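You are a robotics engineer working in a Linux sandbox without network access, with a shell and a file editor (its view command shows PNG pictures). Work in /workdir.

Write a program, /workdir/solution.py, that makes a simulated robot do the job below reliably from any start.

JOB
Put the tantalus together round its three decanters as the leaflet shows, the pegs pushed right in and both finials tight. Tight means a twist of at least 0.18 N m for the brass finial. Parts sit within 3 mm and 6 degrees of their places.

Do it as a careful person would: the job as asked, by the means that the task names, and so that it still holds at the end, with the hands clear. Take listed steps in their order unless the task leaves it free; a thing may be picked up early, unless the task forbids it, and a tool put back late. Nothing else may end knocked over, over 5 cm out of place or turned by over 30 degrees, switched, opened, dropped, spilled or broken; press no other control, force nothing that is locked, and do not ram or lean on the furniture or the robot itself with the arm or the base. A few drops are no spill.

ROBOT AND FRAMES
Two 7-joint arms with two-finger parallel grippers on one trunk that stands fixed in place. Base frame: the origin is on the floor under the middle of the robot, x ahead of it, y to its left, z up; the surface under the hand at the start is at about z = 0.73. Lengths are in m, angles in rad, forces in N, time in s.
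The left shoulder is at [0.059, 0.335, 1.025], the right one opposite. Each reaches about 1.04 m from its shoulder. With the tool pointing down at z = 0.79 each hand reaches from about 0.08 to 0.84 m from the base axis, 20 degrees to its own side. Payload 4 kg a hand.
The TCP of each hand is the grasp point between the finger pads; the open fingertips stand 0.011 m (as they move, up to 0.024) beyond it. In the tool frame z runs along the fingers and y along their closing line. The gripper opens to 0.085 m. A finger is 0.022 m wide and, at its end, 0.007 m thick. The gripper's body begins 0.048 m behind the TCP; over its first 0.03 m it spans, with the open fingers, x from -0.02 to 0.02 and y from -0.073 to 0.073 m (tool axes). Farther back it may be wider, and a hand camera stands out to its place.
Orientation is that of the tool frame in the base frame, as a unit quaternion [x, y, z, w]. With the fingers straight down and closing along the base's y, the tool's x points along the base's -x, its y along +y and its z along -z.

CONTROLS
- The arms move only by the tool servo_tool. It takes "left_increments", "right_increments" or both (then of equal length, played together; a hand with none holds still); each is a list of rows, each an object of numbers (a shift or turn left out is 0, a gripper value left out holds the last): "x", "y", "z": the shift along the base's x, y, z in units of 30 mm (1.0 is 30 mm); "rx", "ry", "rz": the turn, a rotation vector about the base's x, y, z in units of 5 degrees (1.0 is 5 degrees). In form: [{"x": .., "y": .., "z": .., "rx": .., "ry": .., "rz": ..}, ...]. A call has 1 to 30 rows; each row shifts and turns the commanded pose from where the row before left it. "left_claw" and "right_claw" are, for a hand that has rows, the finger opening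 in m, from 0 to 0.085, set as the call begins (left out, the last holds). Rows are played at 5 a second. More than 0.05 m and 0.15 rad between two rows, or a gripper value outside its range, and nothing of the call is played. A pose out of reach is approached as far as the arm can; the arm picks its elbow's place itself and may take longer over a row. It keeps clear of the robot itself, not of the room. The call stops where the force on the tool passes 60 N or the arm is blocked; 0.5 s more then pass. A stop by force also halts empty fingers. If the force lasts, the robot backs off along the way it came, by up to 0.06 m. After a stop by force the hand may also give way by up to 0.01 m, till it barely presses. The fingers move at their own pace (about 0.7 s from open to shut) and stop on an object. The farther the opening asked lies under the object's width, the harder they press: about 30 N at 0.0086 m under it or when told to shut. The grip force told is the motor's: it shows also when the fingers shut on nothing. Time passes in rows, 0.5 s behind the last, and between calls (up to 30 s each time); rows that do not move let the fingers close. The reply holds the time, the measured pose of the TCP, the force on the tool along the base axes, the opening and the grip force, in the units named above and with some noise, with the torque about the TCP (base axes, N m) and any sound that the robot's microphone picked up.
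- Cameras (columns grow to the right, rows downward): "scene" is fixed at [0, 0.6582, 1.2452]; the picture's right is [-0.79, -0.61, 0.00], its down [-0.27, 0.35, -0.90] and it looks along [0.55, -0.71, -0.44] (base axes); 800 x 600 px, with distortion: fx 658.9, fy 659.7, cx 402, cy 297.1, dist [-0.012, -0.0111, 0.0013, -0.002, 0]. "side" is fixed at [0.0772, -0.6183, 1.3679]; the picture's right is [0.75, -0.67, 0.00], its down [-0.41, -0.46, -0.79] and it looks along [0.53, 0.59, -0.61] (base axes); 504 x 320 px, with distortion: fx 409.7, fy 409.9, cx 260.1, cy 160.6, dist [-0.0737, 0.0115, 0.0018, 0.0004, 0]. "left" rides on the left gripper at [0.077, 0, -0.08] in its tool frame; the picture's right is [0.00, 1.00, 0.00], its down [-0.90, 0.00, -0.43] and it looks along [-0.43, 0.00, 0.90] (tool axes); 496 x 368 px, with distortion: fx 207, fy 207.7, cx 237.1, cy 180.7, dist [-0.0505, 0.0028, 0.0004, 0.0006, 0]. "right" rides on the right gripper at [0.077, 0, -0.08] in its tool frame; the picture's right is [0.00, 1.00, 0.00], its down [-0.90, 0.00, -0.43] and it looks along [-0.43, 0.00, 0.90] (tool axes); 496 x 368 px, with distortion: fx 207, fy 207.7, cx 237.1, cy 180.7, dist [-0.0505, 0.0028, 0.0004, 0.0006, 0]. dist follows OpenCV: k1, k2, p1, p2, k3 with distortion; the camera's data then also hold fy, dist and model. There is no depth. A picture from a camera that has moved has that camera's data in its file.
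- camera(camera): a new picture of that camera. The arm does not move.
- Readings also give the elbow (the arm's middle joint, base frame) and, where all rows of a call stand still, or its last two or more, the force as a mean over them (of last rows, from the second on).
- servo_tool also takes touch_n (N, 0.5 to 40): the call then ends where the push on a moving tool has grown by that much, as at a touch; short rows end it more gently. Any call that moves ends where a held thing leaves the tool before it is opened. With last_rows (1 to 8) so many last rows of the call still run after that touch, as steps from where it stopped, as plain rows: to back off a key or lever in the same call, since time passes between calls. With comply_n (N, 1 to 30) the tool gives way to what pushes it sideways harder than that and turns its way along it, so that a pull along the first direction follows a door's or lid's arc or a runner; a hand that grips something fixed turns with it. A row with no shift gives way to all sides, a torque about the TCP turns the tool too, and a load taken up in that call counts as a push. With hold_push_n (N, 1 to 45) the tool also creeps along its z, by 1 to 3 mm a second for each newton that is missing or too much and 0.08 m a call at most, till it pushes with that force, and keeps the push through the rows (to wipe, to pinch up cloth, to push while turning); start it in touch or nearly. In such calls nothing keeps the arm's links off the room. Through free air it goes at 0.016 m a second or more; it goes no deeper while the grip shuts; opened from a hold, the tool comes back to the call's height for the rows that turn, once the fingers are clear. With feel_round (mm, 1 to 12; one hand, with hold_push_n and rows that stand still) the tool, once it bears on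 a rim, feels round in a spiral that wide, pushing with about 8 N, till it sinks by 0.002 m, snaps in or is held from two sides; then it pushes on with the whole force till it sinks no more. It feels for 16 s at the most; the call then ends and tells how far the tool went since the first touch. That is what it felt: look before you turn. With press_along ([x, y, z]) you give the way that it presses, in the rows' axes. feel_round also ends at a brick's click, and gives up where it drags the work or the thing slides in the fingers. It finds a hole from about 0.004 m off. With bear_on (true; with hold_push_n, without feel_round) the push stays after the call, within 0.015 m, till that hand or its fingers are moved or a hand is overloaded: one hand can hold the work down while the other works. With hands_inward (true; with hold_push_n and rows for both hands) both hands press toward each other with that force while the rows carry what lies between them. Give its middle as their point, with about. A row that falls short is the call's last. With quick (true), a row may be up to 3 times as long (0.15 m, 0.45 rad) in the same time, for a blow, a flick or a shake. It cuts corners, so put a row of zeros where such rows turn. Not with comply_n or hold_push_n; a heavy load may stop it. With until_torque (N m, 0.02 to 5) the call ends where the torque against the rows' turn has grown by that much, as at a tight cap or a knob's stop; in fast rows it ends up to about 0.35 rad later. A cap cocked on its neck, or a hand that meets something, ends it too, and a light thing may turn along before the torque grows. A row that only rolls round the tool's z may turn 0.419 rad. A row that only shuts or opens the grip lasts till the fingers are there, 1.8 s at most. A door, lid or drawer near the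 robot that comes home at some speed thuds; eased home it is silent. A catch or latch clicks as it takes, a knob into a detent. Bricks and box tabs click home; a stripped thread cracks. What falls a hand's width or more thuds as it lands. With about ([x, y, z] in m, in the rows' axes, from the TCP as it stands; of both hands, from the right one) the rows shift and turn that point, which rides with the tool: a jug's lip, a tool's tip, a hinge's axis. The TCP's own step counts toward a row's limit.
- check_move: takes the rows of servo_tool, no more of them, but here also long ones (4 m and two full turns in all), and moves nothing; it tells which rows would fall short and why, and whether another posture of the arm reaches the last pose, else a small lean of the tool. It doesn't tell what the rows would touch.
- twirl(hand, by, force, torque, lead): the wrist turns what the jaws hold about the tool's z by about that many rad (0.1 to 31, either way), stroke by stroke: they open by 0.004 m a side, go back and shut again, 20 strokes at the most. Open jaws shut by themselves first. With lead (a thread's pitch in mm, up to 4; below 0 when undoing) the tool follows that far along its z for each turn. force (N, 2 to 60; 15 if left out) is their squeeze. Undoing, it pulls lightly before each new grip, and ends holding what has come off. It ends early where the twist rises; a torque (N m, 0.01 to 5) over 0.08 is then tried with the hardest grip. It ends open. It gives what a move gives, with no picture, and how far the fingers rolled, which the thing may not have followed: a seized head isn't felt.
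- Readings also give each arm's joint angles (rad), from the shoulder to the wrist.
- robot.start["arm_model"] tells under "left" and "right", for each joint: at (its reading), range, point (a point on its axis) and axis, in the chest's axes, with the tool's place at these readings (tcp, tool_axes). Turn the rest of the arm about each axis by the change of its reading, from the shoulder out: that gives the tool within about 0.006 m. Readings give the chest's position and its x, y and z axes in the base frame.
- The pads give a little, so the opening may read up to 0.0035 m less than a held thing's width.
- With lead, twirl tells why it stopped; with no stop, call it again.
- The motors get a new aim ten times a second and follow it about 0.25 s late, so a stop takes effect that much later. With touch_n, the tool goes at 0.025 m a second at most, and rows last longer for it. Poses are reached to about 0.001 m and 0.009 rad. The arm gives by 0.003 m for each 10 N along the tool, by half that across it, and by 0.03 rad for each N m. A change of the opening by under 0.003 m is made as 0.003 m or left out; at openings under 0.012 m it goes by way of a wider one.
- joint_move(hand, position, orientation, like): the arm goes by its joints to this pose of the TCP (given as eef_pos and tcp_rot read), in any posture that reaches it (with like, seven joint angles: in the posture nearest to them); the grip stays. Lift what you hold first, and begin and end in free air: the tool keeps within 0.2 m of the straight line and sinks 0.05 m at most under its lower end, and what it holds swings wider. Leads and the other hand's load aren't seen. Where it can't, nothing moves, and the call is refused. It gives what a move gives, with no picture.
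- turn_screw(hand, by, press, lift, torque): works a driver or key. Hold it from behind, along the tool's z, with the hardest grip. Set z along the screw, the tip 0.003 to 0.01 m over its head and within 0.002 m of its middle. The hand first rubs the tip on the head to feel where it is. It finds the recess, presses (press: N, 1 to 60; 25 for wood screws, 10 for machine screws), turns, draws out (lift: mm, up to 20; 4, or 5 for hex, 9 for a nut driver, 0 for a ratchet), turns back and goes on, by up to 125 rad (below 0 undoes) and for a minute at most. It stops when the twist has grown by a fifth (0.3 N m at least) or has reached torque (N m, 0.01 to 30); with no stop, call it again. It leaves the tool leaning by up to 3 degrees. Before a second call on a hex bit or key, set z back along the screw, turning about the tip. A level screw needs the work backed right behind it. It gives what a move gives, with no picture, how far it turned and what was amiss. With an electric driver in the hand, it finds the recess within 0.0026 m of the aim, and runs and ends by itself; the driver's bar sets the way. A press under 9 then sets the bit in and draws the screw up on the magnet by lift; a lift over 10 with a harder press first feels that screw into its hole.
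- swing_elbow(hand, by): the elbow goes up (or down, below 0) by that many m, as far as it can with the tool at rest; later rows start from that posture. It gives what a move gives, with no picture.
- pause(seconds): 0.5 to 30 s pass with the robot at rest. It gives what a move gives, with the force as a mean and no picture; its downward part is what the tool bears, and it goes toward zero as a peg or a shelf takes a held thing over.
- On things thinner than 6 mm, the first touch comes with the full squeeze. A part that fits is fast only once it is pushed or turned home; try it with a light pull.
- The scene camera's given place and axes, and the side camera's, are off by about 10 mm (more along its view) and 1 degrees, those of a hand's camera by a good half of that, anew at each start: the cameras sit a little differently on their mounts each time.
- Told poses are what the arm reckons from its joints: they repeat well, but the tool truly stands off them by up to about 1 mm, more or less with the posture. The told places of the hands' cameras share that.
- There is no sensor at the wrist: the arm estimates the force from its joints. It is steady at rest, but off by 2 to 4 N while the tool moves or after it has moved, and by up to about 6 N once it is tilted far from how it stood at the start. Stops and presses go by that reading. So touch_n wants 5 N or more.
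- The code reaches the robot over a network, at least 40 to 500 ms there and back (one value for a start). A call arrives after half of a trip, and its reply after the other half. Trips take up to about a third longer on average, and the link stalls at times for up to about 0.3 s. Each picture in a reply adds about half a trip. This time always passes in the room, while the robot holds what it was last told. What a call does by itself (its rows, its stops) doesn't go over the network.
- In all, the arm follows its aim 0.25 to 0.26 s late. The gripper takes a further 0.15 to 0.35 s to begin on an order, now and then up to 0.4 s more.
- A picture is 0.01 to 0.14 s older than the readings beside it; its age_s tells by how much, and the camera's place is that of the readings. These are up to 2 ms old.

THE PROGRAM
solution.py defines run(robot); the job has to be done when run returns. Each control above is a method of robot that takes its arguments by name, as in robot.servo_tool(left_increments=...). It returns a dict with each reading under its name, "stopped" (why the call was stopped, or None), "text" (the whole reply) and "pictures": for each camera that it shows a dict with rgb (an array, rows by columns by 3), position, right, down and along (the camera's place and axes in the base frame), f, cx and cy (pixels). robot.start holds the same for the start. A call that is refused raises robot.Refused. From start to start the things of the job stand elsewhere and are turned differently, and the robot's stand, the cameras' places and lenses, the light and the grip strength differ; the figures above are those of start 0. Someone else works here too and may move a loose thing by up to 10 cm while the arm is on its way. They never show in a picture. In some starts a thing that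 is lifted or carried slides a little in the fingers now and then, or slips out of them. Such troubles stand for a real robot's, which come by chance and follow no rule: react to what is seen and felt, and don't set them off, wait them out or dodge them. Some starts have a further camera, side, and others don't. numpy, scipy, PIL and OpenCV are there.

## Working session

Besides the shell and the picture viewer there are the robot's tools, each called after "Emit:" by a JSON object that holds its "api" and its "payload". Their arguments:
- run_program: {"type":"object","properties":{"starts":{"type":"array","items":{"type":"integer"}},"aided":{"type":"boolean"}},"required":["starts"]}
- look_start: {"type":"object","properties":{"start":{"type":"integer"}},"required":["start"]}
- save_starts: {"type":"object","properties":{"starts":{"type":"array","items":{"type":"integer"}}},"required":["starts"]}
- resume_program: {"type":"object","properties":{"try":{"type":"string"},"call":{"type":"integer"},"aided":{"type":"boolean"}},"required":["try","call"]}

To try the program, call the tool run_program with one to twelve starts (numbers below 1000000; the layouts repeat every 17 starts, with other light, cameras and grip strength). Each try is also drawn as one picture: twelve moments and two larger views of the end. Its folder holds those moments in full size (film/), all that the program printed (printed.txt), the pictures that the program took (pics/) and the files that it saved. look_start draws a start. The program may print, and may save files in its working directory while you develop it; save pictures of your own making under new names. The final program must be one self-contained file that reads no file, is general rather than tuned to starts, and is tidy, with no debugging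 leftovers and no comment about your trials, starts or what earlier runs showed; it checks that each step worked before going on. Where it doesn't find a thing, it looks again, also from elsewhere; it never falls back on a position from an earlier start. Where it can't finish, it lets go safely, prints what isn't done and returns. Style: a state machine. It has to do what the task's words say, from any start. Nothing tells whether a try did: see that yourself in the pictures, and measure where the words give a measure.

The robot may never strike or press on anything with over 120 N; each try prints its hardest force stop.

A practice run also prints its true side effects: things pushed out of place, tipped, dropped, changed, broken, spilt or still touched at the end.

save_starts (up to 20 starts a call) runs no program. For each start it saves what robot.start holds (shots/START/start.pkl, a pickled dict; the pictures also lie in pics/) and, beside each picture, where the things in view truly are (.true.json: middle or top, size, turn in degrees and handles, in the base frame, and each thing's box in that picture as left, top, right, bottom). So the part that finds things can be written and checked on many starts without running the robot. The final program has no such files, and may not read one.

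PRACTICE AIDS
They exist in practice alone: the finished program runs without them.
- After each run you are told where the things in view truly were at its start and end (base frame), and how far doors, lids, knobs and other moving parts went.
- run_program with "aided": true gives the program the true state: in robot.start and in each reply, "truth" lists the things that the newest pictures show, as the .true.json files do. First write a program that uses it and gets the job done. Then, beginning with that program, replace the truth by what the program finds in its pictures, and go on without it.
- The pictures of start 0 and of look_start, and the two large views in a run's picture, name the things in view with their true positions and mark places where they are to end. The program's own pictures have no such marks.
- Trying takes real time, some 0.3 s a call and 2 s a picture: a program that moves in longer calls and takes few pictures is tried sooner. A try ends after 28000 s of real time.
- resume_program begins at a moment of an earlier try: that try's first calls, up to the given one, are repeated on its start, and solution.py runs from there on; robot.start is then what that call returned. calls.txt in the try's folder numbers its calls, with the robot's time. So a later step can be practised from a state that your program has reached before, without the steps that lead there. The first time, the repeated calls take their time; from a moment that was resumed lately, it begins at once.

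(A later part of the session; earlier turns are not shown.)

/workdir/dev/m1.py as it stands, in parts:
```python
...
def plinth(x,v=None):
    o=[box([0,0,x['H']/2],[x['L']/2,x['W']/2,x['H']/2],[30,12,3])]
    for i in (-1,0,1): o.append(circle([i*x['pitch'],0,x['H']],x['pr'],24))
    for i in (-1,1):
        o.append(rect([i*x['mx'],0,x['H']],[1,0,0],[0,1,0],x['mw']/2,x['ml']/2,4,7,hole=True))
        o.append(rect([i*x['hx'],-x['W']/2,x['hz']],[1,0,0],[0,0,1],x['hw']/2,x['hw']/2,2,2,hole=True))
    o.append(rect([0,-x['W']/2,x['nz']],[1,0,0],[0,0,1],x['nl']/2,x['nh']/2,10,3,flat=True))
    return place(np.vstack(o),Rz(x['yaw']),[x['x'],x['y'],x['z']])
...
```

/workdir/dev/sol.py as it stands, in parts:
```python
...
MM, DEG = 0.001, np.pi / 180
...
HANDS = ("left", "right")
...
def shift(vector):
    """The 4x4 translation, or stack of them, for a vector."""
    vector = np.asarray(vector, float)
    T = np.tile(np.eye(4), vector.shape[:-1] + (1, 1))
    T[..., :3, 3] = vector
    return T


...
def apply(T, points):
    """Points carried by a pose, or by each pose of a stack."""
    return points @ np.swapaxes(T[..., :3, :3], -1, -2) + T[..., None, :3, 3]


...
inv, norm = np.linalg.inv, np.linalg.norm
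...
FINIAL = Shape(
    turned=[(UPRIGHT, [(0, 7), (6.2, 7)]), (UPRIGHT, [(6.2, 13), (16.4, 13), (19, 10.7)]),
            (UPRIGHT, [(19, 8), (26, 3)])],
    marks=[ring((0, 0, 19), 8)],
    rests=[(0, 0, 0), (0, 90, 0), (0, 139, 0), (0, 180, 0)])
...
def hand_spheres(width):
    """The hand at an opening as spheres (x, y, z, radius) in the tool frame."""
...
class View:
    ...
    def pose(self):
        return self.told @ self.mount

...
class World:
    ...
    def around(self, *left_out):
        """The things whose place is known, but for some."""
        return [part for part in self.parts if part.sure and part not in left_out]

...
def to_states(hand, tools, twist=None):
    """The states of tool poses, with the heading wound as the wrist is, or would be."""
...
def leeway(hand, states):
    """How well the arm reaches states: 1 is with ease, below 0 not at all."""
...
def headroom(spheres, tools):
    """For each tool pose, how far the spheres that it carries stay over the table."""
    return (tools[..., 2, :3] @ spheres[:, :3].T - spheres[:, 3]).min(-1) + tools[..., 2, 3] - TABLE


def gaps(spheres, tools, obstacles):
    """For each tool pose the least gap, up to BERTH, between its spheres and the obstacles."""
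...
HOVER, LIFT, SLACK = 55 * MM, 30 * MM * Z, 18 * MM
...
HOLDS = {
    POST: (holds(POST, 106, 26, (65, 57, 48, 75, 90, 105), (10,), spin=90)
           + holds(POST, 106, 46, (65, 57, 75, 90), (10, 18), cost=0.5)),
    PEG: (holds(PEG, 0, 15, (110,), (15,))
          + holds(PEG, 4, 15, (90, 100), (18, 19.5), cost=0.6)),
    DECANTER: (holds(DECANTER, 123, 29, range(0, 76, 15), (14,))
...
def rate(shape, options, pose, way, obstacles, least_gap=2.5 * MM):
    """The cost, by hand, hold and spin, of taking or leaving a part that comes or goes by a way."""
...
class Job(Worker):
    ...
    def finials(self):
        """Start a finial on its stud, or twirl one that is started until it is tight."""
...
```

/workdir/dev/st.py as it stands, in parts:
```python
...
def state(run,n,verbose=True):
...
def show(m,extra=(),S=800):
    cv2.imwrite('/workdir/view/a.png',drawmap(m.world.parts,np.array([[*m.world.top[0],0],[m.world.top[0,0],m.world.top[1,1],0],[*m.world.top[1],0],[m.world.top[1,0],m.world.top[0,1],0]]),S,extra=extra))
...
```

Emit:
{"api": "run_program", "payload": {"starts": [19,21,26,34,35,36,38,39], "aided": true}}

```text
start 19: the program ran to its end; ended at 2399 s after 1284 calls; force stops 0; side effects: none; picture: runs/025_start19/film.png
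truly, at the start (base frame, m): tantalus plinth middle [0.565, -0.16, 0.747], turned -89.0 degrees; green decanter middle [0.818, 0.119, 0.797], turned -86.0 degrees; green stopper middle [0.451, -0.256, 0.756], turned 5.0 degrees; red decanter middle [0.507, 0.079, 0.797], turned 80.0 degrees; red stopper middle [0.395, -0.078, 0.756], turned 0.0 degrees; blue decanter middle [0.659, 0.124, 0.797], turned -114.0 degrees; blue stopper middle [0.595, 0.05, 0.756], turned -176.0 degrees; locking bar middle [0.698, -0.117, 0.759], turned 77.0 degrees; end post middle [0.512, -0.355, 0.753], turned 88.0 degrees; brass peg middle [0.435, -0.132, 0.746], turned 90.0 degrees; end post middle [0.527, -0.461, 0.753], turned 110.0 degrees; brass peg middle [0.435, -0.188, 0.746], turned 90.0 degrees; brass finial middle [0.398, -0.266, 0.743], turned -108.0 degrees; brass finial middle [0.359, -0.398, 0.743], turned 140.0 degrees
truly, at the end (base frame, m): tantalus plinth middle [0.576, -0.15, 0.747], turned -102.0 degrees; green decanter middle [0.591, -0.08, 0.817], turned -40.0 degrees; green stopper middle [0.591, -0.08, 0.893], turned 161.0 degrees; red decanter middle [0.576, -0.15, 0.817], turned 84.0 degrees; red stopper middle [0.576, -0.15, 0.893], turned 5.0 degrees; blue decanter middle [0.561, -0.221, 0.817], turned -111.0 degrees; blue stopper middle [0.561, -0.221, 0.893], turned 158.0 degrees; locking bar middle [0.576, -0.15, 0.952], turned 78.0 degrees; end post middle [0.603, -0.025, 0.842], turned 77.0 degrees; brass peg middle [0.584, -0.021, 0.749], turned 77.0 degrees; end post middle [0.548, -0.275, 0.842], turned 77.0 degrees; brass peg middle [0.529, -0.271, 0.749], turned 77.0 degrees; brass finial middle [0.603, -0.025, 0.95], turned -124.0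 degrees; brass finial middle [0.548, -0.275, 0.95], turned 111.0 degrees; top end middle [0.553, 0.615, 0.752], turned -90.0 degrees
posts: the post is not where it was
pegs: the peg is not right in
decanters: the green decanter slipped out of the fingers
stoppers: the green stopper slipped out of the fingers
The tantalus is together.
time 2399 calls 1284 cpu 119 mem 215

start 21: the program ran to its end; ended at 2586 s after 1154 calls; force stops 0; side effects: none; picture: runs/025_start21/film.png
truly, at the start (base frame, m): tantalus plinth middle [0.695, -0.033, 0.747], turned -92.0 degrees; green decanter middle [0.84, 0.194, 0.797], turned -107.0 degrees; green stopper middle [0.611, 0.195, 0.756], turned 36.0 degrees; red decanter middle [0.694, 0.196, 0.797], turned -116.0 degrees; red stopper middle [0.555, -0.102, 0.756], turned -47.0 degrees; blue decanter middle [0.715, 0.291, 0.797], turned 98.0 degrees; blue stopper middle [0.473, 0.292, 0.756], turned -85.0 degrees; locking bar middle [0.8, -0.03, 0.759], turned -91.0 degrees; end post middle [0.624, -0.241, 0.753], turned 93.0 degrees; brass peg middle [0.535, 0.018, 0.746], turned 90.0 degrees; end post middle [0.699, -0.338, 0.753], turned 77.0 degrees; brass peg middle [0.535, -0.038, 0.746], turned 90.0 degrees; brass finial middle [0.477, -0.174, 0.743], turned 116.0 degrees; brass finial middle [0.536, -0.34, 0.743], turned -31.0 degrees
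truly, at the end (base frame, m): tantalus plinth middle [0.617, -0.039, 0.747], turned -91.0 degrees; green decanter middle [0.619, 0.033, 0.817], turned -108.0 degrees; green stopper middle [0.619, 0.033, 0.893], turned 48.0 degrees; red decanter middle [0.616, -0.04, 0.817], turned -117.0 degrees; red stopper middle [0.616, -0.04, 0.893], turned -49.0 degrees; blue decanter middle [0.617, -0.111, 0.817], turned 97.0 degrees; blue stopper middle [0.617, -0.111, 0.893], turned 51.0 degrees; locking bar middle [0.618, -0.04, 0.952], turned -91.0 degrees; end post middle [0.62, 0.088, 0.842], turned 88.0 degrees; brass peg middle [0.6, 0.089, 0.749], turned 88.0 degrees; end post middle [0.615, -0.167, 0.842], turned 88.0 degrees; brass peg middle [0.595, -0.167, 0.749], turned 88.0 degrees; brass finial middle [0.62, 0.088, 0.95], turned 31.0 degrees; brass finial middle [0.615, -0.167, 0.95], turned -51.0 degrees
decanters: the green decanter is not seen in its place
The tantalus is together.
time 2586 calls 1154 cpu 131 mem 232

start 26: the program ran to its end; ended at 2576 s after 1318 calls; force stops 0; side effects: none; picture: runs/025_start26/film.png
truly, at the start (base frame, m): tantalus plinth middle [0.538, -0.01, 0.747], turned -90.0 degrees; green decanter middle [0.714, 0.243, 0.797], turned -171.0 degrees; green stopper middle [0.416, 0.09, 0.756], turned 40.0 degrees; red decanter middle [0.59, 0.303, 0.797], turned -100.0 degrees; red stopper middle [0.443, 0.173, 0.756], turned -148.0 degrees; blue decanter middle [0.561, 0.212, 0.797], turned 22.0 degrees; blue stopper middle [0.441, 0.263, 0.756], turned -29.0 degrees; locking bar middle [0.65, -0.002, 0.759], turned -89.0 degrees; end post middle [0.532, -0.21, 0.753], turned 90.0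 degrees; brass peg middle [0.385, 0.018, 0.746], turned 90.0 degrees; end post middle [0.551, -0.306, 0.753], turned 76.0 degrees; brass peg middle [0.385, -0.038, 0.746], turned 90.0 degrees; brass finial middle [0.355, -0.118, 0.743], turned 67.0 degrees; brass finial middle [0.412, -0.327, 0.743], turned 119.0 degrees; tantalus leaflet middle [0.836, -0.049, 0.863], turned -81.0 degrees
truly, at the end (base frame, m): tantalus plinth middle [0.554, 0.011, 0.747], turned -89.0 degrees; green decanter middle [0.553, 0.083, 0.817], turned -170.0 degrees; green stopper middle [0.553, 0.083, 0.893], turned 40.0 degrees; red decanter middle [0.553, 0.013, 0.817], turned -99.0 degrees; red stopper middle [0.553, 0.013, 0.893], turned 8.0 degrees; blue decanter middle [0.556, -0.061, 0.817], turned 25.0 degrees; blue stopper middle [0.556, -0.061, 0.893], turned -29.0 degrees; locking bar middle [0.554, 0.011, 0.952], turned 91.0 degrees; end post middle [0.551, 0.139, 0.842], turned 90.0 degrees; brass peg middle [0.531, 0.139, 0.749], turned 90.0 degrees; end post middle [0.556, -0.117, 0.842], turned 90.0 degrees; brass peg middle [0.536, -0.117, 0.749], turned 90.0 degrees; brass finial middle [0.551, 0.139, 0.95], turned 49.0 degrees; brass finial middle [0.556, -0.117, 0.95], turned 103.0 degrees; top end middle [0.503, 0.765, 0.752], turned -90.0 degrees
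make_room: the bar is not where it was
pegs: the red stopper slipped out of the fingers
decanters: the blue decanter slipped out of the fingers
stoppers: the hands don't get at the red stopper
The tantalus is together.
time 2576 calls 1318 cpu 140 mem 217

start 34: the program ran to its end; ended at 2088 s after 979 calls; force stops 0; side effects: none; picture: runs/025_start34/film.png
truly, at the start (base frame, m): tantalus plinth middle [0.528, -0.004, 0.747], turned -93.0 degrees; green decanter middle [0.776, 0.292, 0.797], turned 141.0 degrees; green stopper middle [0.478, 0.292, 0.756], turned -23.0 degrees; red decanter middle [0.447, 0.221, 0.797], turned 5.0 degrees; red stopper middle [0.435, 0.129, 0.756], turned 125.0 degrees; blue decanter middle [0.587, 0.227, 0.797], turned 90.0 degrees; blue stopper middle [0.38, 0.078, 0.756], turned 15.0 degrees; locking bar middle [0.679, -0.03, 0.759], turned -90.0 degrees; end post middle [0.481, -0.217, 0.753], turned 81.0 degrees; brass peg middle [0.385, 0.018, 0.746], turned 90.0 degrees; end post middle [0.597, -0.295, 0.753], turned 86.0 degrees; brass peg middle [0.385, -0.038, 0.746], turned 90.0 degrees; brass finial middle [0.336, -0.087, 0.743], turned -168.0 degrees; brass finial middle [0.397, -0.115, 0.743], turned -85.0 degrees; tantalus leaflet middle [0.816, 0.008, 0.863], turned -89.0 degrees
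truly, at the end (base frame, m): tantalus plinth middle [0.546, 0.006, 0.747], turned -98.0 degrees; green decanter middle [0.555, 0.078, 0.817], turned -122.0 degrees; green stopper middle [0.555, 0.077, 0.893], turned -17.0 degrees; red decanter middle [0.545, 0.006, 0.817], turned 12.0 degrees; red stopper middle [0.545, 0.006, 0.893], turned 133.0 degrees; blue decanter middle [0.536, -0.067, 0.817], turned 83.0 degrees; blue stopper middle [0.536, -0.066, 0.893], turned 7.0 degrees; locking bar middle [0.547, 0.006, 0.952], turned -97.0 degrees; end post middle [0.562, 0.133, 0.842], turned 82.0 degrees; brass peg middle [0.543, 0.136, 0.749], turned 82.0 degrees; end post middle [0.529, -0.121, 0.842], turned 81.0 degrees; brass peg middle [0.509, -0.118, 0.749], turned 82.0 degrees; brass finial middle [0.562, 0.133, 0.95], turned 179.0 degrees; brass finial middle [0.529, -0.121, 0.95], turned -108.0 degrees; top end middle [0.503, 0.765, 0.752], turned -90.0 degrees
The tantalus is together.
time 2088 calls 979 cpu 95 mem 231

start 35: the program ran to its end; ended at 2813 s after 1540 calls; force stops 0; side effects: none; picture: runs/025_start35/film.png
truly, at the start (base frame, m): tantalus plinth middle [0.691, -0.058, 0.747], turned -99.0 degrees; green decanter middle [0.796, 0.202, 0.797], turned 63.0 degrees; green stopper middle [0.463, -0.196, 0.756], turned -20.0 degrees; red decanter middle [0.578, 0.232, 0.797], turned 134.0 degrees; red stopper middle [0.566, 0.009, 0.756], turned -45.0 degrees; blue decanter middle [0.697, 0.248, 0.797], turned 11.0 degrees; blue stopper middle [0.484, 0.259, 0.756], turned -13.0 degrees; locking bar middle [0.81, -0.019, 0.759], turned 90.0 degrees; end post middle [0.678, -0.25, 0.753], turned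 90.0 degrees; brass peg middle [0.535, -0.032, 0.746], turned 90.0 degrees; end post middle [0.617, -0.358, 0.753], turned 113.0 degrees; brass peg middle [0.535, -0.088, 0.746], turned 90.0 degrees; brass finial middle [0.579, -0.149, 0.743], turned -124.0 degrees; brass finial middle [0.482, -0.31, 0.743], turned -9.0 degrees
truly, at the end (base frame, m): tantalus plinth middle [0.636, -0.079, 0.747], turned -86.0 degrees; green decanter middle [0.632, -0.007, 0.817], turned 113.0 degrees; green stopper middle [0.632, -0.006, 0.893], turned -17.0 degrees; red decanter middle [0.636, -0.078, 0.817], turned 109.0 degrees; red stopper middle [0.636, -0.078, 0.893], turned -113.0 degrees; blue decanter middle [0.641, -0.15, 0.817], turned 15.0 degrees; blue stopper middle [0.641, -0.15, 0.893], turned -9.0 degrees; locking bar middle [0.637, -0.079, 0.952], turned 94.0 degrees; end post middle [0.627, 0.049, 0.842], turned 93.0 degrees; brass peg middle [0.607, 0.047, 0.749], turned 94.0 degrees; end post middle [0.645, -0.207, 0.842], turned 94.0 degrees; brass peg middle [0.625, -0.209, 0.749], turned 94.0 degrees; brass finial middle [0.578, -0.149, 0.743], turned -124.0 degrees; brass finial middle [0.627, 0.049, 0.95], turned -27.0 degrees
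survey: not found: peg, peg
survey: not found: peg
finials: the hands don't get at the finial
finials: the hands don't get at the finial
finials: the hands don't get at the finial
finials: the hands don't get at the finial
finials: the hands don't get at the finial
finials: the hands don't get at the finial
finials: the hands don't get at the finial
finials: the hands don't get at the finial
finials: the hands don't get at the finial
finials: the hands don't get at the finial
finials: the hands don't get at the finial
Not done: 1 of the finials
time 2813 calls 1540 cpu 178 mem 213

start 36: the program ran to its end; ended at 2343 s after 1067 calls; force stops 0; side effects: none; picture: runs/025_start36/film.png
truly, at the start (base frame, m): tantalus plinth middle [0.565, -0.16, 0.747], turned -89.0 degrees; green decanter middle [0.818, 0.119, 0.797], turned -86.0 degrees; green stopper middle [0.451, -0.256, 0.756], turned 5.0 degrees; red decanter middle [0.507, 0.079, 0.797], turned 80.0 degrees; red stopper middle [0.395, -0.078, 0.756], turned 0.0 degrees; blue decanter middle [0.659, 0.124, 0.797], turned -114.0 degrees; blue stopper middle [0.595, 0.05, 0.756], turned -176.0 degrees; locking bar middle [0.698, -0.117, 0.759], turned 77.0 degrees; end post middle [0.512, -0.355, 0.753], turned 88.0 degrees; brass peg middle [0.435, -0.132, 0.746], turned 90.0 degrees; end post middle [0.527, -0.461, 0.753], turned 110.0 degrees; brass peg middle [0.435, -0.188, 0.746], turned 90.0 degrees; brass finial middle [0.398, -0.266, 0.743], turned -108.0 degrees; brass finial middle [0.359, -0.398, 0.743], turned 140.0 degrees; tantalus leaflet middle [0.886, -0.243, 0.863], turned -83.0 degrees
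truly, at the end (base frame, m): tantalus plinth middle [0.585, -0.153, 0.747], turned -101.0 degrees; green decanter middle [0.598, -0.083, 0.817], turned -68.0 degrees; green stopper middle [0.598, -0.083, 0.893], turned 7.0 degrees; red decanter middle [0.586, -0.153, 0.817], turned 83.0 degrees; red stopper middle [0.586, -0.153, 0.893], turned 5.0 degrees; blue decanter middle [0.571, -0.225, 0.817], turned -110.0 degrees; blue stopper middle [0.572, -0.225, 0.894], turned 158.0 degrees; locking bar middle [0.586, -0.154, 0.952], turned 79.0 degrees; end post middle [0.61, -0.028, 0.842], turned 78.0 degrees; brass peg middle [0.59, -0.024, 0.749], turned 79.0 degrees; end post middle [0.56, -0.279, 0.842], turned 78.0 degrees; brass peg middle [0.541, -0.275, 0.749], turned 78.0 degrees; brass finial middle [0.56, -0.279, 0.95], turned -121.0 degrees; brass finial middle [0.61, -0.028, 0.95], turned 62.0 degrees; top end middle [0.553, 0.615, 0.752], turned -90.0 degrees
The tantalus is together.
time 2343 calls 1067 cpu 137 mem 214

start 38: the program ran to its end; ended at 2096 s after 1085 calls; force stops 0; side effects: none; picture: runs/025_start38/film.png
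truly, at the start (base frame, m): tantalus plinth middle [0.695, -0.033, 0.747], turned -92.0 degrees; green decanter middle [0.839, 0.194, 0.797], turned -107.0 degrees; green stopper middle [0.611, 0.195, 0.756], turned 36.0 degrees; red decanter middle [0.693, 0.196, 0.797], turned -116.0 degrees; red stopper middle [0.555, -0.102, 0.756], turned -47.0 degrees; blue decanter middle [0.715, 0.291, 0.797], turned 98.0 degrees; blue stopper middle [0.473, 0.292, 0.756], turned -85.0 degrees; locking bar middle [0.8, -0.03, 0.759], turned -91.0 degrees; end post middle [0.624, -0.241, 0.753], turned 93.0 degrees; brass peg middle [0.535, 0.018, 0.746], turned 90.0 degrees; end post middle [0.699, -0.337, 0.753], turned 77.0 degrees; brass peg middle [0.535, -0.038, 0.746], turned 90.0 degrees; brass finial middle [0.477, -0.174, 0.743], turned 116.0 degrees; brass finial middle [0.536, -0.34, 0.743], turned -31.0 degrees
truly, at the end (base frame, m): tantalus plinth middle [0.636, -0.042, 0.747], turned -88.0 degrees; green decanter middle [0.635, 0.031, 0.817], turned -75.0 degrees; green stopper middle [0.635, 0.031, 0.893], turned 37.0 degrees; red decanter middle [0.635, -0.041, 0.817], turned -116.0 degrees; red stopper middle [0.636, -0.041, 0.893], turned -48.0 degrees; blue decanter middle [0.638, -0.114, 0.817], turned 101.0 degrees; blue stopper middle [0.638, -0.114, 0.893], turned 23.0 degrees; locking bar middle [0.637, -0.041, 0.952], turned -88.0 degrees; end post middle [0.632, 0.086, 0.842], turned 91.0 degrees; brass peg middle [0.612, 0.086, 0.749], turned 92.0 degrees; end post middle [0.641, -0.17, 0.842], turned 91.0 degrees; brass peg middle [0.621, -0.17, 0.749], turned 91.0 degrees; brass finial middle [0.632, 0.086, 0.95], turned 99.0 degrees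; brass finial middle [0.641, -0.17, 0.95], turned -52.0 degrees
posts: there is no clear path for the right hand
recover: joint_move was refused: it found no way there; nothing moved
recover: joint_move was refused: it found no way there; nothing moved
stoppers: the blue stopper is not seen in its place
The tantalus is together.
time 2096 calls 1085 cpu 116 mem 219

start 39: the program ran to its end; ended at 4381 s after 2476 calls; force stops 0; side effects: none; picture: runs/025_start39/film.png
truly, at the start (base frame, m): tantalus plinth middle [0.664, -0.072, 0.747], turned -90.0 degrees; green decanter middle [0.715, 0.146, 0.797], turned 8.0 degrees; green stopper middle [0.542, 0.039, 0.756], turned -131.0 degrees; red decanter middle [0.599, 0.236, 0.797], turned 122.0 degrees; red stopper middle [0.59, 0.136, 0.756], turned 45.0 degrees; blue decanter middle [0.775, 0.229, 0.797], turned 95.0 degrees; blue stopper middle [0.476, 0.032, 0.756], turned 112.0 degrees; locking bar middle [0.78, -0.09, 0.759], turned -87.0 degrees; end post middle [0.715, -0.282, 0.753], turned 96.0 degrees; brass peg middle [0.535, -0.032, 0.746], turned 90.0 degrees; end post middle [0.675, -0.377, 0.753], turned 95.0 degrees; brass peg middle [0.535, -0.088, 0.746], turned 90.0 degrees; brass finial middle [0.481, -0.182, 0.743], turned 59.0 degrees; brass finial middle [0.532, -0.351, 0.743], turned -12.0 degrees
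truly, at the end (base frame, m): tantalus plinth middle [0.623, -0.119, 0.747], turned -92.0 degrees; green decanter middle [0.625, -0.046, 0.817], turned 6.0 degrees; green stopper middle [0.625, -0.046, 0.893], turned -131.0 degrees; red decanter middle [0.622, -0.118, 0.817], turned 103.0 degrees; red stopper middle [0.622, -0.118, 0.893], turned 56.0 degrees; blue decanter middle [0.62, -0.19, 0.817], turned 61.0 degrees; blue stopper middle [0.62, -0.189, 0.893], turned 109.0 degrees; locking bar middle [0.623, -0.119, 0.952], turned -92.0 degrees; end post middle [0.618, -0.247, 0.842], turned 87.0 degrees; brass peg middle [0.606, 0.01, 0.749], turned 88.0 degrees; end post middle [0.626, 0.009, 0.842], turned 88.0 degrees; brass peg middle [0.598, -0.246, 0.749], turned 87.0 degrees; brass finial middle [0.626, 0.009, 0.95], turned 40.0 degrees; brass finial middle [0.618, -0.247, 0.95], turned -30.0 degrees
finials: the finial is not on its stud
finials: the finial does not go in
recover: the finial slipped out of the fingers
survey: not found: finial
survey: not found: finial
survey: not found: finial
survey: not found: finial
survey: not found: finial
survey: not found: finial
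survey: not found: finial
survey: not found: finial
survey: not found: finial
finials: the fingers did not get the finial
The tantalus is together.
time 4381 calls 2476 cpu 266 mem 218
```

```bash
cd /workdir/dev && cat ctx.sh; grep -nE "^ *[0-9]+ +[0-9]+  [A-Z_]+ cpu|take |SETBACK" ../runs/025_start35/log.txt | cut -c1-170 | head -70
```

```text
#!/bin/bash
# ctx.sh run pattern before after [maxmatches]
grep -v "^      [a-z]" /workdir/runs/$1/log.txt | grep -m ${5:-1} -B $3 -A $4 -- "$2" | sed 's/  */ /g; s/\[ /[/g; s/ \]/]/g' | cut -c1-${W:-165}
1:   0      0  SURVEY cpu 0
51: 105    204   SETBACK not found: peg, peg
52: 105    204  RECOVER cpu 49
54: 109    212  REVIEW cpu 49
55: 109    212  SEEK cpu 49
72: 139    259  SEEK cpu 52
88: 168    307  SURVEY cpu 58
119: 239    414   SETBACK not found: peg
120: 239    414  RECOVER cpu 68
122: 243    431  REVIEW cpu 68
123: 243    431  SEEK cpu 68
139: 272    478  SEEK cpu 73
140: 272    478  MAKE_ROOM cpu 73
141: 273    478   take bar right [805. -19. 789. -28.  -0.  90.] -> [ 606. -602.  789.  -28.   -0.  120.] stop
153: 299    526  MAKE_ROOM cpu 77
154: 299    526  POSTS cpu 78
155: 300    526   take post right [ 678. -250.  763.    0.    0.  180.] -> [701.  70. 843.   0.  90. 171.] 
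174: 346    594  POSTS cpu 80
175: 347    594   take post right [ 621. -357.  762.   -0.   25.   23.] -> [ 662. -183.  847.   -0.  -65.  351.] 
197: 392    670  POSTS cpu 83
198: 392    670  MOVE_PLINTH cpu 83
203: 405    698  MOVE_PLINTH cpu 85
204: 405    698  PEGS cpu 86
205: 406    698   take red stopper right [563.   9. 778.   0. -15. 360.] -> [ 564. -342.  778.    0.  -15.  285.] stop
217: 433    741  PEGS cpu 87
218: 434    741   take peg right [492. -23. 764. -30.  -9. 363.] -> [555.  42. 769.  -0. -10. 363.] 
280: 510    872  PEGS cpu 89
282: 513    877   take green stopper right [ 463. -196.  778.    0.    0.  315.] -> [ 520. -405.  778.    0.    0.  315.] stop
293: 541    918  PEGS cpu 90
295: 544    921   take peg left [487. -88. 762.   0. -19.  -1.] -> [ 563. -219.  764.   -0.  -20.    5.] 
358: 630   1062  PEGS cpu 93
359: 630   1062  DECANTERS cpu 93
361: 633   1066   take red decanter left [575. 230. 867.  -0. -15.  30.] -> [632. -80. 887.   0. -15.   4.] 
377: 658   1103  DECANTERS cpu 95
378: 659   1103   take blue decanter left [696. 255. 865.  -0.  30. 105.] -> [ 638. -145.  885.    0.   30.  109.] 
394: 691   1156  DECANTERS cpu 97
396: 694   1176   take green decanter right [790. 196. 863.   0.  45. 225.] -> [631. -18. 883.   0.  45. 274.] 
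411: 727   1230  DECANTERS cpu 114
412: 727   1230  STOPPERS cpu 114
413: 728   1230   take blue stopper right [484. 257. 778.   0.  15. 270.] -> [ 640. -154.  915.    0.   15.  274.] 
452: 775   1311  STOPPERS cpu 115
474: 796   1352  STOPPERS cpu 115
475: 797   1352   take green stopper right [ 521. -407.  778.   -0.   15.  270.] -> [630. -11. 915.   0.  15. 274.] 
512: 840   1426  STOPPERS cpu 116
535: 862   1468  STOPPERS cpu 116
536: 863   1468   take red stopper right [ 565. -346.  778.    0.    0.  270.] -> [636. -78. 915.   0.   0. 274.] 
573: 923   1557  STOPPERS cpu 118
601: 950   1609  STOPPERS cpu 119
602: 950   1609  BAR cpu 119
603: 951   1609   take bar right [ 609. -602.  789.  -15.   -0.  120.] -> [633. -80. 982. -15.  -0.  94.] 
629: 989   1671  BAR cpu 123
630: 989   1671  FINIALS cpu 123
631: 989   1671   SETBACK the hands don't get at the finial
632: 989   1671  RECOVER cpu 123
634: 993   1682  REVIEW cpu 123
635: 993   1682  SEEK cpu 123
652:1023   1729  SEEK cpu 127
653:1023   1729  MAKE_ROOM cpu 127
654:1023   1729  POSTS cpu 127
655:1023   1729  PEGS cpu 127
656:1023   1729  DECANTERS cpu 127
657:1023   1729  STOPPERS cpu 127
658:1023   1729  BAR cpu 127
659:1023   1729  FINIALS cpu 127
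660:1023   1729   SETBACK the hands don't get at the finial
661:1023   1729  RECOVER cpu 127
663:1027   1738  REVIEW cpu 127
664:1027   1738  SEEK cpu 127
680:1057   1792  SEEK cpu 131
681:1057   1792  MAKE_ROOM cpu 131
```

View /workdir/runs/025_start35/film.png

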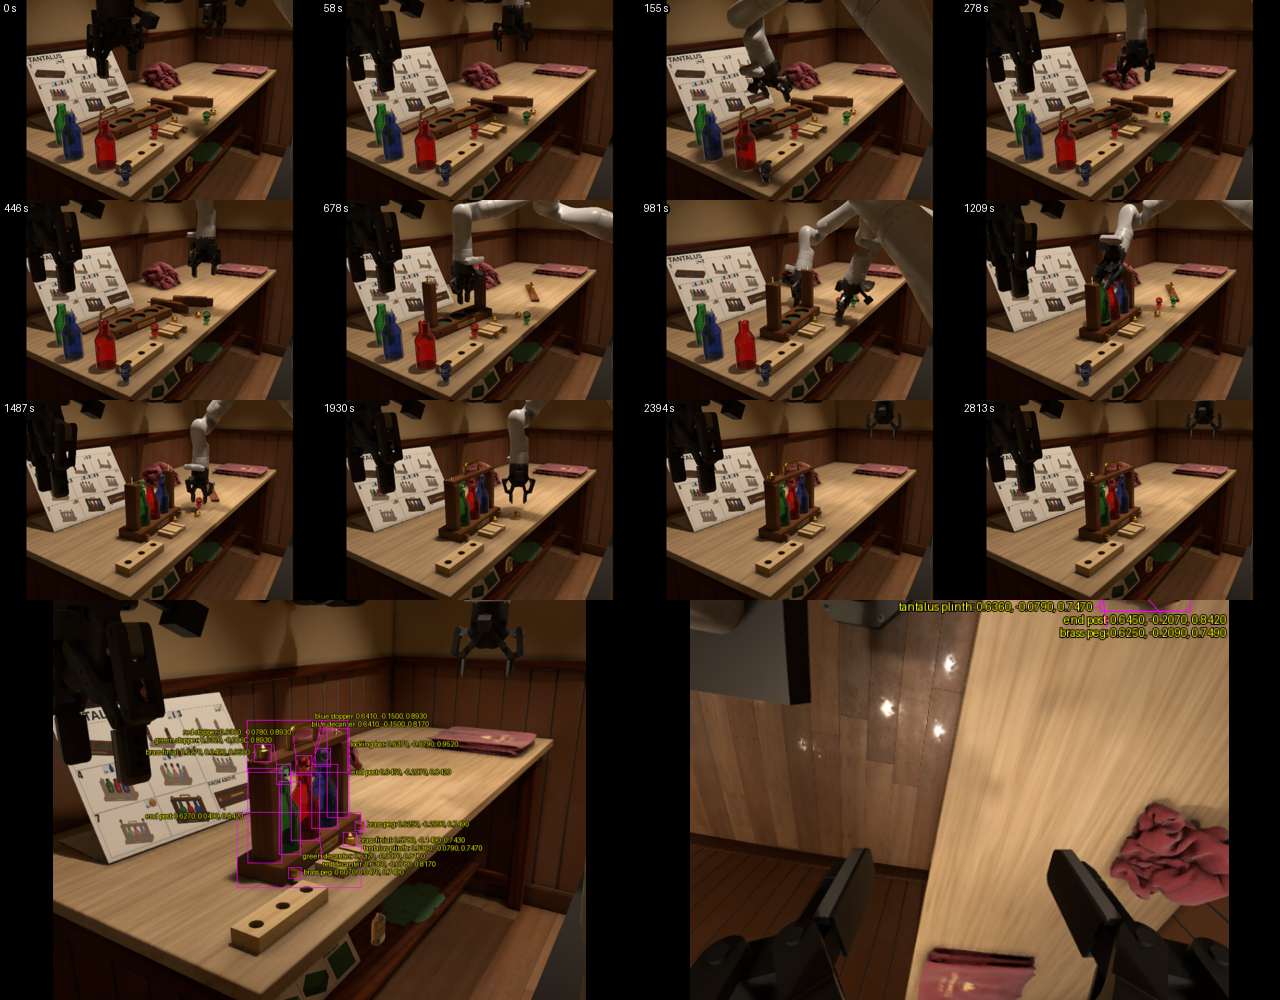

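```bash
cd /workdir/dev && sed -n '28,51p;55,72p;119,139p;197,204p' ../runs/025_start35/log.txt | grep -v " go " | sed 's/  */ /g' | cut -c1-170; grep -n "fit plinth" ../runs/025_start35/log.txt | sed 's/  */ /g' | cut -c1-150 | head -20; cat sv.py
```

```text
 60 106 look_round 
 74 128 -> 4 views
 74 128 look_round 
 84 174 SWING right [0.36, 0.61, 0.56, 1.97, -0.5, 0.7, -0.54] -> [0.32, 0.6, 0.5, 1.97, -0.45, 0.69, -0.59] elbow [0.289, -0.261, 1.371] None
 90 181 -> 4 views
 90 181 look_round 
 94 187 SWING right [0.12, 0.85, -0.51, 1.47, 0.47, 0.95, 1.86] -> [0.3, 0.79, -0.17, 1.48, 0.16, 0.89, 2.09] elbow [0.346, -0.247, 1.322] None
 99 198 SWING right [0.82, 0.88, 0.76, 1.5, -0.67, 1.03, -0.93] -> [0.49, 0.78, 0.17, 1.48, -0.15, 0.89, -1.32] elbow [0.323, -0.195, 1.324] None
 105 204 -> 4 views
 105 204 SETBACK not found: peg, peg
 109 212 SEEK cpu 49
 109 212 look_round 
 110 214 SWING right [-0.87, 0.28, -0.67, 1.58, 0.18, 1.34, 1.93] -> [-0.61, 0.23, -0.31, 1.59, 0.08, 1.33, 2.04] elbow [0.135, -0.389, 1.435] None
 114 218 SWING right [-0.4, 0.45, -0.51, 1.82, 0.27, 0.94, 2.39] -> [-0.2, 0.41, -0.23, 1.83, 0.11, 0.92, 2.53] elbow [0.222, -0.368, 1.411] None
 119 228 SWING right [0.42, 0.44, 0.63, 1.86, -0.32, 0.95, -0.69] -> [0.32, 0.42, 0.48, 1.85, -0.24, 0.93, -0.77] elbow [0.225, -0.282, 1.409] None
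 125 234 -> 4 views
 125 234 look_round 
 133 252 SWING right [0.83, 0.84, 0.51, 1.39, -0.45, 1.02, -1.28] -> [0.6, 0.8, 0.08, 1.38, -0.08, 0.96, -1.54] elbow [0.313, -0.162, 1.316] None
 139 259 -> 4 views
 139 259 SEEK cpu 52
 239 414 SETBACK not found: peg
 239 414 RECOVER cpu 68
 243 431 REVIEW cpu 68
 243 431 SEEK cpu 68
 243 431 look_round 
 251 444 SWING right [0.56, 0.55, 0.69, 1.7, -0.4, 1.04, -0.78] -> [0.26, 0.49, 0.23, 1.68, -0.13, 0.98, -1.03] elbow [0.255, -0.284, 1.395] None
 257 450 -> 4 views
 257 450 look_round 
 261 462 SWING right [0.11, 0.84, -0.63, 1.47, 0.55, 1.01, 1.74] -> [0.33, 0.76, -0.22, 1.48, 0.19, 0.92, 2.0] elbow [0.334, -0.242, 1.332] None
 266 472 SWING right [0.88, 0.83, 0.74, 1.51, -0.62, 1.04, -1.02] -> [0.67, 0.76, 0.37, 1.5, -0.31, 0.94, -1.26] elbow [0.29, -0.153, 1.329] None
 272 478 -> 4 views
 272 478 SEEK cpu 73
 392 670 POSTS cpu 83
 392 670 MOVE_PLINTH cpu 83
 393 674 SWING right [0.18, 0.95, -0.63, 2.21, 2.31, 1.44, 0.44] -> [0.45, 0.84, -0.24, 2.22, 2.3, 1.2, 0.22] elbow [0.343, -0.2, 1.307] None
 396 678 fit plinth q 0.84 x1 d [-0.5 -0.6 0. 0. 0. 0.1] err [ 0.1 -0.1 -0.1] tilt 0/0 yaw -98.9/-99.0
 405 698 fit plinth q 0.91 x1 d [ 0.2 0.1 0. 0. 0. -0. ] err [-0.5 -0.4 -0.1] tilt 0/0 yaw -86.8/-87.0
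 405 698 MOVE_PLINTH cpu 85
 405 698 PEGS cpu 86
171: 346 594 fit plinth q 0.95 x1 d [ 0.3 -0.2 0. 0. 0. -0.2] err [-0. -0.2 -0.1] tilt 0/0 yaw -99.1/-99.0
185: 367 636 fit plinth q 0.88 x1 d [ 0.2 0.7 0. 0. 0. -0.1] err [ 0.2 0.6 -0.1] tilt 0/0 yaw -99.2/-99.0
187: 372 642 fit plinth q 0.94 x2 d [-0.1 0.1 0. 0. 0. -0. ] err [ 0.1 0.7 -0.1] tilt 0/0 yaw -99.2/-99.0
189: 377 648 fit plinth q 0.94 x3 d [-0.1 -0. 0. 0. 0. 0. ] err [-0.1 0.6 -0.1] tilt 0/0 yaw -99.2/-99.0
194: 392 670 fit plinth q 0.96 x1 d [ 0.7 -0.1 0. 0. 0. 0.2] err [ 0.6 0.5 -0.1] tilt 0/0 yaw -99.0/-99.0
201: 396 678 fit plinth q 0.84 x1 d [-0.5 -0.6 0. 0. 0. 0.1] err [ 0.1 -0.1 -0.1] tilt 0/0 yaw -98.9/-99.0
202: 405 698 fit plinth q 0.91 x1 d [ 0.2 0.1 0. 0. 0. -0. ] err [-0.5 -0.4 -0.1] tilt 0/0 yaw -86.8/-87.0
224: 452 768 fit plinth q 0.91 x1 d [ 1.3 -0.3 0. 0. 0. -0. ] err [ 0.9 -0.7 -0.1] tilt 0/0 yaw -86.9/-87.0
231: 457 778 fit plinth q 0.91 x1 d [0.2 0. 0. 0. 0. 0. ] err [ 1. -0.7 -0.1] tilt 0/0 yaw -86.8/-87.0
233: 459 780 fit plinth q 0.94 x2 d [-1.1 -0. 0. 0. 0. 0. ] err [-0.1 -0.7 -0.1] tilt 0/0 yaw -86.8/-87.0
255: 486 826 fit plinth q 0.94 x1 d [-4.2 -1. 0. 0. 0. 1.6] err [-0.3 -0.7 -0.1] tilt 0/0 yaw -85.2/-85.0
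277: 508 868 fit plinth q 0.94 x1 d [-1.3 -0.5 0. 0. 0. 0.4] err [ 0.5 -0.2 -0.1] tilt 0/0 yaw -84.7/-85.0
301: 560 945 fit plinth q 0.82 x1 d [ 3.4 0. 0. 0. 0. -0.7] err [ 3.9 -0.2 -0.1] tilt 0/0 yaw -85.5/-85.0
308: 565 956 fit plinth q 0.83 x1 d [0.1 0.3 0. 0. 0. 0.1] err [ 4. 0.1 -0.1] tilt 0/0 yaw -85.4/-85.0
310: 570 962 fit plinth q 0.86 x2 d [-2.5 0.4 0. 0. 0. 0.3] err [ 1.5 0.5 -0.1] tilt 0/0 yaw -85.1/-85.0
312: 575 968 fit plinth q 0.92 x3 d [-0.5 0. 0. 0. 0. -0.2] err [ 1. 0.5 -0.1] tilt 0/0 yaw -85.3/-85.0
314: 580 974 fit plinth q 0.89 x4 d [-0.4 -0.1 0. 0. 0. 0. ] err [ 0.6 0.4 -0.1] tilt 0/0 yaw -85.3/-85.0
335: 605 1016 fit plinth q 0.92 x1 d [-1.6 2.2 0. 0. 0. -0.4] err [ 1.1 0.6 -0.1] tilt 0/0 yaw -85.6/-86.0
355: 628 1058 fit plinth q 0.92 x1 d [-0.4 0.4 0. 0. 0. -0.5] err [ 0.7 0. -0.1] tilt 0/0 yaw -86.1/-86.0
"""offline replay of a run's first survey from its pictures"""
from rv import *
def rawviews(run,count=20):
    d=glob.glob(f'/workdir/runs/{run}')[0]; M={h:np.eye(4) for h in HANDS}; V=[]
    for n,f in list(picfiles(d).items())[:count]:
        h='left' if 'left' in f else 'right'; p=json.load(open(f[:-4]+'.json')); p['rgb']=cv2.imread(f)[...,::-1]
        v=View(p,M[h],camera_pose(p)@inv(CAMT),0.085); v.hand=h; v.n=n; v.high=v.tool[2,3]>1.0 and v.tool[2,2]<-0.99; V.append(v)
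    L={h:table_light([v for v in V if v.high and v.hand==h]) for h in HANDS}
    for v in V: v.sort_colours(L[v.hand])
    return V,M,L
class Replay(Job):
    def __init__(s,run):
        s.V,s.M,s.lights=rawviews(run); s.world=World(); s.keep_free=[]; s.steps=leaflet(s.world); s.rounds=Counter(survey=1)
        s.arms={h:type('A',(),dict(hand=h,mount=s.M[h]))() for h in HANDS}
    def look_over(s,arm,k): return [v for v in s.V if v.high and v.hand==arm.hand]
    def look_round(s,p,d,hands=None): return [v for v in s.V if not v.high and v.hand in hands] if hands else []
def replay(run):
    j=Replay(run)
    try: j.survey()
    except Setback as e: print(run,e)
    return j
def mapimage(j):
    w=j.world; seen=Volume([v for v in j.V if v.high]).cells[COLOURS.index('table'),:,:,0].astype(np.float32)
    im=np.dstack([seen*160]*3).astype(np.uint8); im[w.table>0,1]=230; im[footprints(w.around())>0]=(0,0,255)
    (r0,r1),(c0,c1)=to_cells(w.top); cv2.rectangle(im,(int(c0),int(r0)),(int(c1),int(r1)),(255,0,255))
    return cv2.resize(im[::-1,::-1],None,fx=1.7,fy=1.7,interpolation=cv2.INTER_NEAREST)
if __name__=='__main__':
    ims=[]
    for run in sys.argv[1:]:
        j=replay(run); im=mapimage(j).copy(); cv2.putText(im,run,(4,14),0,0.5,(255,255,255)); ims.append(im); print(run,j.world.top.ravel())
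    tile(ims,3)
```

```bash
cd /workdir/dev && grep -n "finial" ../runs/025_start35/log.txt | sed 's/  */ /g' | cut -c1-150 | head -24; cat > t75.py <<'EOF'
from st import *
m=state('025_start35',989); w=m.world; show(m)
for p in w.finials:
    print(p.centre/MM, p.pose[2,2])
    o=HOLDS[FINIAL]
    for g in (1.5,0.5,-1,-3):
        r=rate(FINIAL,o,p.pose,LIFT,w.around(p),g*MM); print(g,np.isfinite(r).sum())
EOF
python3 t75.py
```

```text
631: 989 1671 SETBACK the hands don't get at the finial
660:1023 1729 SETBACK the hands don't get at the finial
688:1057 1792 SETBACK the hands don't get at the finial
742: finial True [ 577.1 -148. 743. ] err [-0.9 1. 0. ] tilt 0/0
743: finial True [ 529.1 -251.8 743. ] err [0.1 0.2 0. ] tilt 0/0
753:1134 1916 take finial right [ 529. -252. 757. 0. 0. 120.] -> [505. 15. 757. 0. 0. 120.] stop
756:1138 1926 fit finial q 0.76 x1 d [-0.8 -0.4 0. 0. 0. 0. ] err [-0.7 -0.2 0. ] tilt 0/0
757:1144 1935 fit finial q 0.68 x2 d [-0.2 0.5 0. 0. 0. 0. ] err [-0.9 0.3 0. ] tilt 0/0
761:1151 1946 fit finial held q 1.00 x1 d [-0.3 0.1 0.4 0. -0. 0. ] err [-0.1 -0.1 0.1] tilt 0/0
764:1157 1956 fit finial q 0.87 x1 d [0. 0.2 0. 0. 0. 0. ] err [-0.4 0.6 0. ] tilt 0/0
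767:1160 1962 take finial left [505. 16. 757. 0. 0. 90.] -> [629. 47. 964. 0. 0. 94.] 
769:1163 1967 fit finial q 0.92 x1 d [ 0.8 -0. 0. 0. 0. 0. ] err [0.4 0.5 0. ] tilt 0/0
770:1169 1976 fit finial q 0.76 x2 d [ 0.1 -0.1 0. 0. 0. -0. ] err [0.5 0.4 0. ] tilt 0/0
775:1178 1990 fit finial held q 1.00 x1 d [-0.3 -0.1 0. 0.1 0. 0. ] err [-0.3 0.1 -0.1] tilt 0/0
777:1181 1993 fit finial held q 1.00 x1 d [-0.2 -0.1 0. 0.1 0. -0. ] err [-0.6 0.4 0.1] tilt 0/0
781:1186 2001 fit finial held q 1.00 x1 d [-0. 0.1 0.2 0.1 -0. 0. ] err [0.2 0.7 0.2] tilt 0/0
785:1189 2024 fit finial q 0.84 x1 d [-0.1 -0.4 0. 0.1 -0. -0. ] err [-0.4 0.7 0.6] tilt 0/0
795:1205 2220 SETBACK the hands don't get at the finial
823:1239 2283 SETBACK the hands don't get at the finial
853:1275 2351 SETBACK the hands don't get at the finial
907: finial True [ 578.3 -149.7 743. ] err [ 0.3 -0.7 0. ] tilt 0/0
908: finial True [627.5 48.5 955.6] err [ 0.5 -0.5 5.6] tilt 0/0
918:1351 2474 SETBACK the hands don't get at the finial
948:1387 2544 SETBACK the hands don't get at the finial
[ 579.35 -148.63  743.  ] 1.0
1.5 0
0.5 0
-1 4
-3 14
[502.63 -88.11 743.  ] 1.0
1.5 0
0.5 0
-1 1
-3 4
```

```bash
cd /workdir/dev && cat > t75.py <<'EOF'
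from st import *
m=state('025_start35',1200); w=m.world; show(m)
p=w.finials[0]; print(apply(inv(w.plinth.pose),p.centre)/MM)
for h in HOLDS[FINIAL]:
    tilt=np.arctan2(h.pose[0,2],-h.pose[2,2])/DEG
    if abs(tilt)>70: continue
    tools=p.pose@FINIAL.spins@h.pose; S=hand_spheres(h.width+SLACK)
    G={o.name:np.min([gaps(S,t,[o]) for t in (tools,shift(LIFT)@tools,tools@shift(-Z*HOVER))],axis=0) for o in w.around(p)}
    g=np.min(list(G.values()),axis=0); k=g.argmax()
    print(round(tilt),round(norm(h.pose[:3,3]-Z*0.0113)/MM,1),'head',(headroom(S,tools[k])/MM).round(1),{n:round(v[k]/MM,1) for n,v in G.items() if v[k]<4*MM},[leeway(hd,to_states(hd,tools[k])).round(2) for hd in HANDS])
EOF
python3 t75.py | sort -n
```

```text
-60 15.7 head -0.3 {'plinth': np.float64(-2.1), 'peg rest': np.float64(-6.5)} [np.float64(0.23), np.float64(-0.45)]
-60 18.0 head 0.9 {'plinth': np.float64(-5.7), 'peg rest': np.float64(-4.0)} [np.float64(-0.34), np.float64(-0.06)]
-60 20.0 head 1.9 {'plinth': np.float64(-4.3), 'peg rest': np.float64(-3.5)} [np.float64(-0.34), np.float64(-0.06)]
-45 15.7 head 0.3 {'plinth': np.float64(-3.1), 'peg rest': np.float64(-3.1)} [np.float64(0.53), np.float64(-0.01)]
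-45 18.0 head 1.9 {'plinth': np.float64(-1.5), 'peg rest': np.float64(-2.5)} [np.float64(0.54), np.float64(-0.0)]
-45 20.0 head 3.3 {'plinth': np.float64(-0.2), 'peg rest': np.float64(-3.7)} [np.float64(0.54), np.float64(0.0)]
-30 15.7 head 1.3 {'plinth': np.float64(2.6), 'peg rest': np.float64(-3.4)} [np.float64(0.88), np.float64(0.06)]
-30 18.0 head 3.3 {'plinth': np.float64(-2.5), 'peg rest': np.float64(0.1)} [np.float64(0.4), np.float64(0.29)]
-30 20.0 head 5.0 {'plinth': np.float64(-1.5), 'peg rest': np.float64(0.9)} [np.float64(0.4), np.float64(0.29)]
-15 15.7 head 2.7 {'plinth': np.float64(-6.2), 'peg rest': np.float64(-9.8), 'bar': np.float64(-10.2), 'blue decanter': np.float64(-7.9), 'blue stopper': np.float64(-8.0)} [np.float64(0.66), np.float64(0.14)]
-15 18.0 head 4.9 {'plinth': np.float64(-5.7), 'peg rest': np.float64(-9.5), 'bar': np.float64(-9.6), 'blue decanter': np.float64(-7.9), 'blue stopper': np.float64(-8.0)} [np.float64(0.66), np.float64(0.15)]
-15 20.0 head 6.9 {'plinth': np.float64(-5.2), 'peg rest': np.float64(-9.2), 'bar': np.float64(-9.2), 'blue decanter': np.float64(-7.8), 'blue stopper': np.float64(-7.9)} [np.float64(0.66), np.float64(0.15)]
0 15.7 head 4.5 {'plinth': np.float64(-10.3), 'peg rest': np.float64(-8.8), 'bar': np.float64(-7.9), 'blue decanter': np.float64(-6.3)} [np.float64(0.32), np.float64(0.66)]
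0 18.0 head 6.8 {'plinth': np.float64(-10.3), 'peg rest': np.float64(-8.8), 'bar': np.float64(-8.3), 'blue decanter': np.float64(-5.6)} [np.float64(0.32), np.float64(0.66)]
0 20.0 head 8.8 {'plinth': np.float64(-10.3), 'peg rest': np.float64(-8.8), 'bar': np.float64(-8.4), 'blue decanter': np.float64(-5.2)} [np.float64(0.32), np.float64(0.66)]
[[ 64.64 -63.17  13.  ]]
15 15.7 head 2.7 {'plinth': np.float64(2.6), 'peg rest': np.float64(-2.3)} [np.float64(1.0), np.float64(0.22)]
15 18.0 head 4.9 {'plinth': np.float64(3.2), 'peg rest': np.float64(-2.9)} [np.float64(1.0), np.float64(0.23)]
15 20.0 head 6.9 {'plinth': np.float64(-2.5), 'peg rest': np.float64(3.5)} [np.float64(1.0), np.float64(0.42)]
30 15.7 head 1.3 {'plinth': np.float64(2.6), 'peg rest': np.float64(-3.4)} [np.float64(0.88), np.float64(0.06)]
30 18.0 head 3.3 {'plinth': np.float64(-2.5), 'peg rest': np.float64(0.1)} [np.float64(0.4), np.float64(0.29)]
30 20.0 head 5.0 {'plinth': np.float64(-1.5), 'peg rest': np.float64(0.9)} [np.float64(0.4), np.float64(0.29)]
45 15.7 head 0.3 {'plinth': np.float64(-3.1), 'peg rest': np.float64(-3.1)} [np.float64(0.53), np.float64(1.0)]
45 18.0 head 1.9 {'plinth': np.float64(-1.5), 'peg rest': np.float64(-2.5)} [np.float64(0.54), np.float64(1.0)]
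45 20.0 head 3.3 {'plinth': np.float64(-0.2), 'peg rest': np.float64(-3.7)} [np.float64(0.54), np.float64(1.0)]
60 15.7 head -23.4 {'plinth': np.float64(-2.1), 'peg rest': np.float64(-6.5)} [np.float64(1.0), np.float64(1.0)]
60 18.0 head -22.2 {'plinth': np.float64(-5.7), 'peg rest': np.float64(-4.0)} [np.float64(1.0), np.float64(1.0)]
60 20.0 head -21.2 {'plinth': np.float64(-4.3), 'peg rest': np.float64(-3.5)} [np.float64(1.0), np.float64(1.0)]
```

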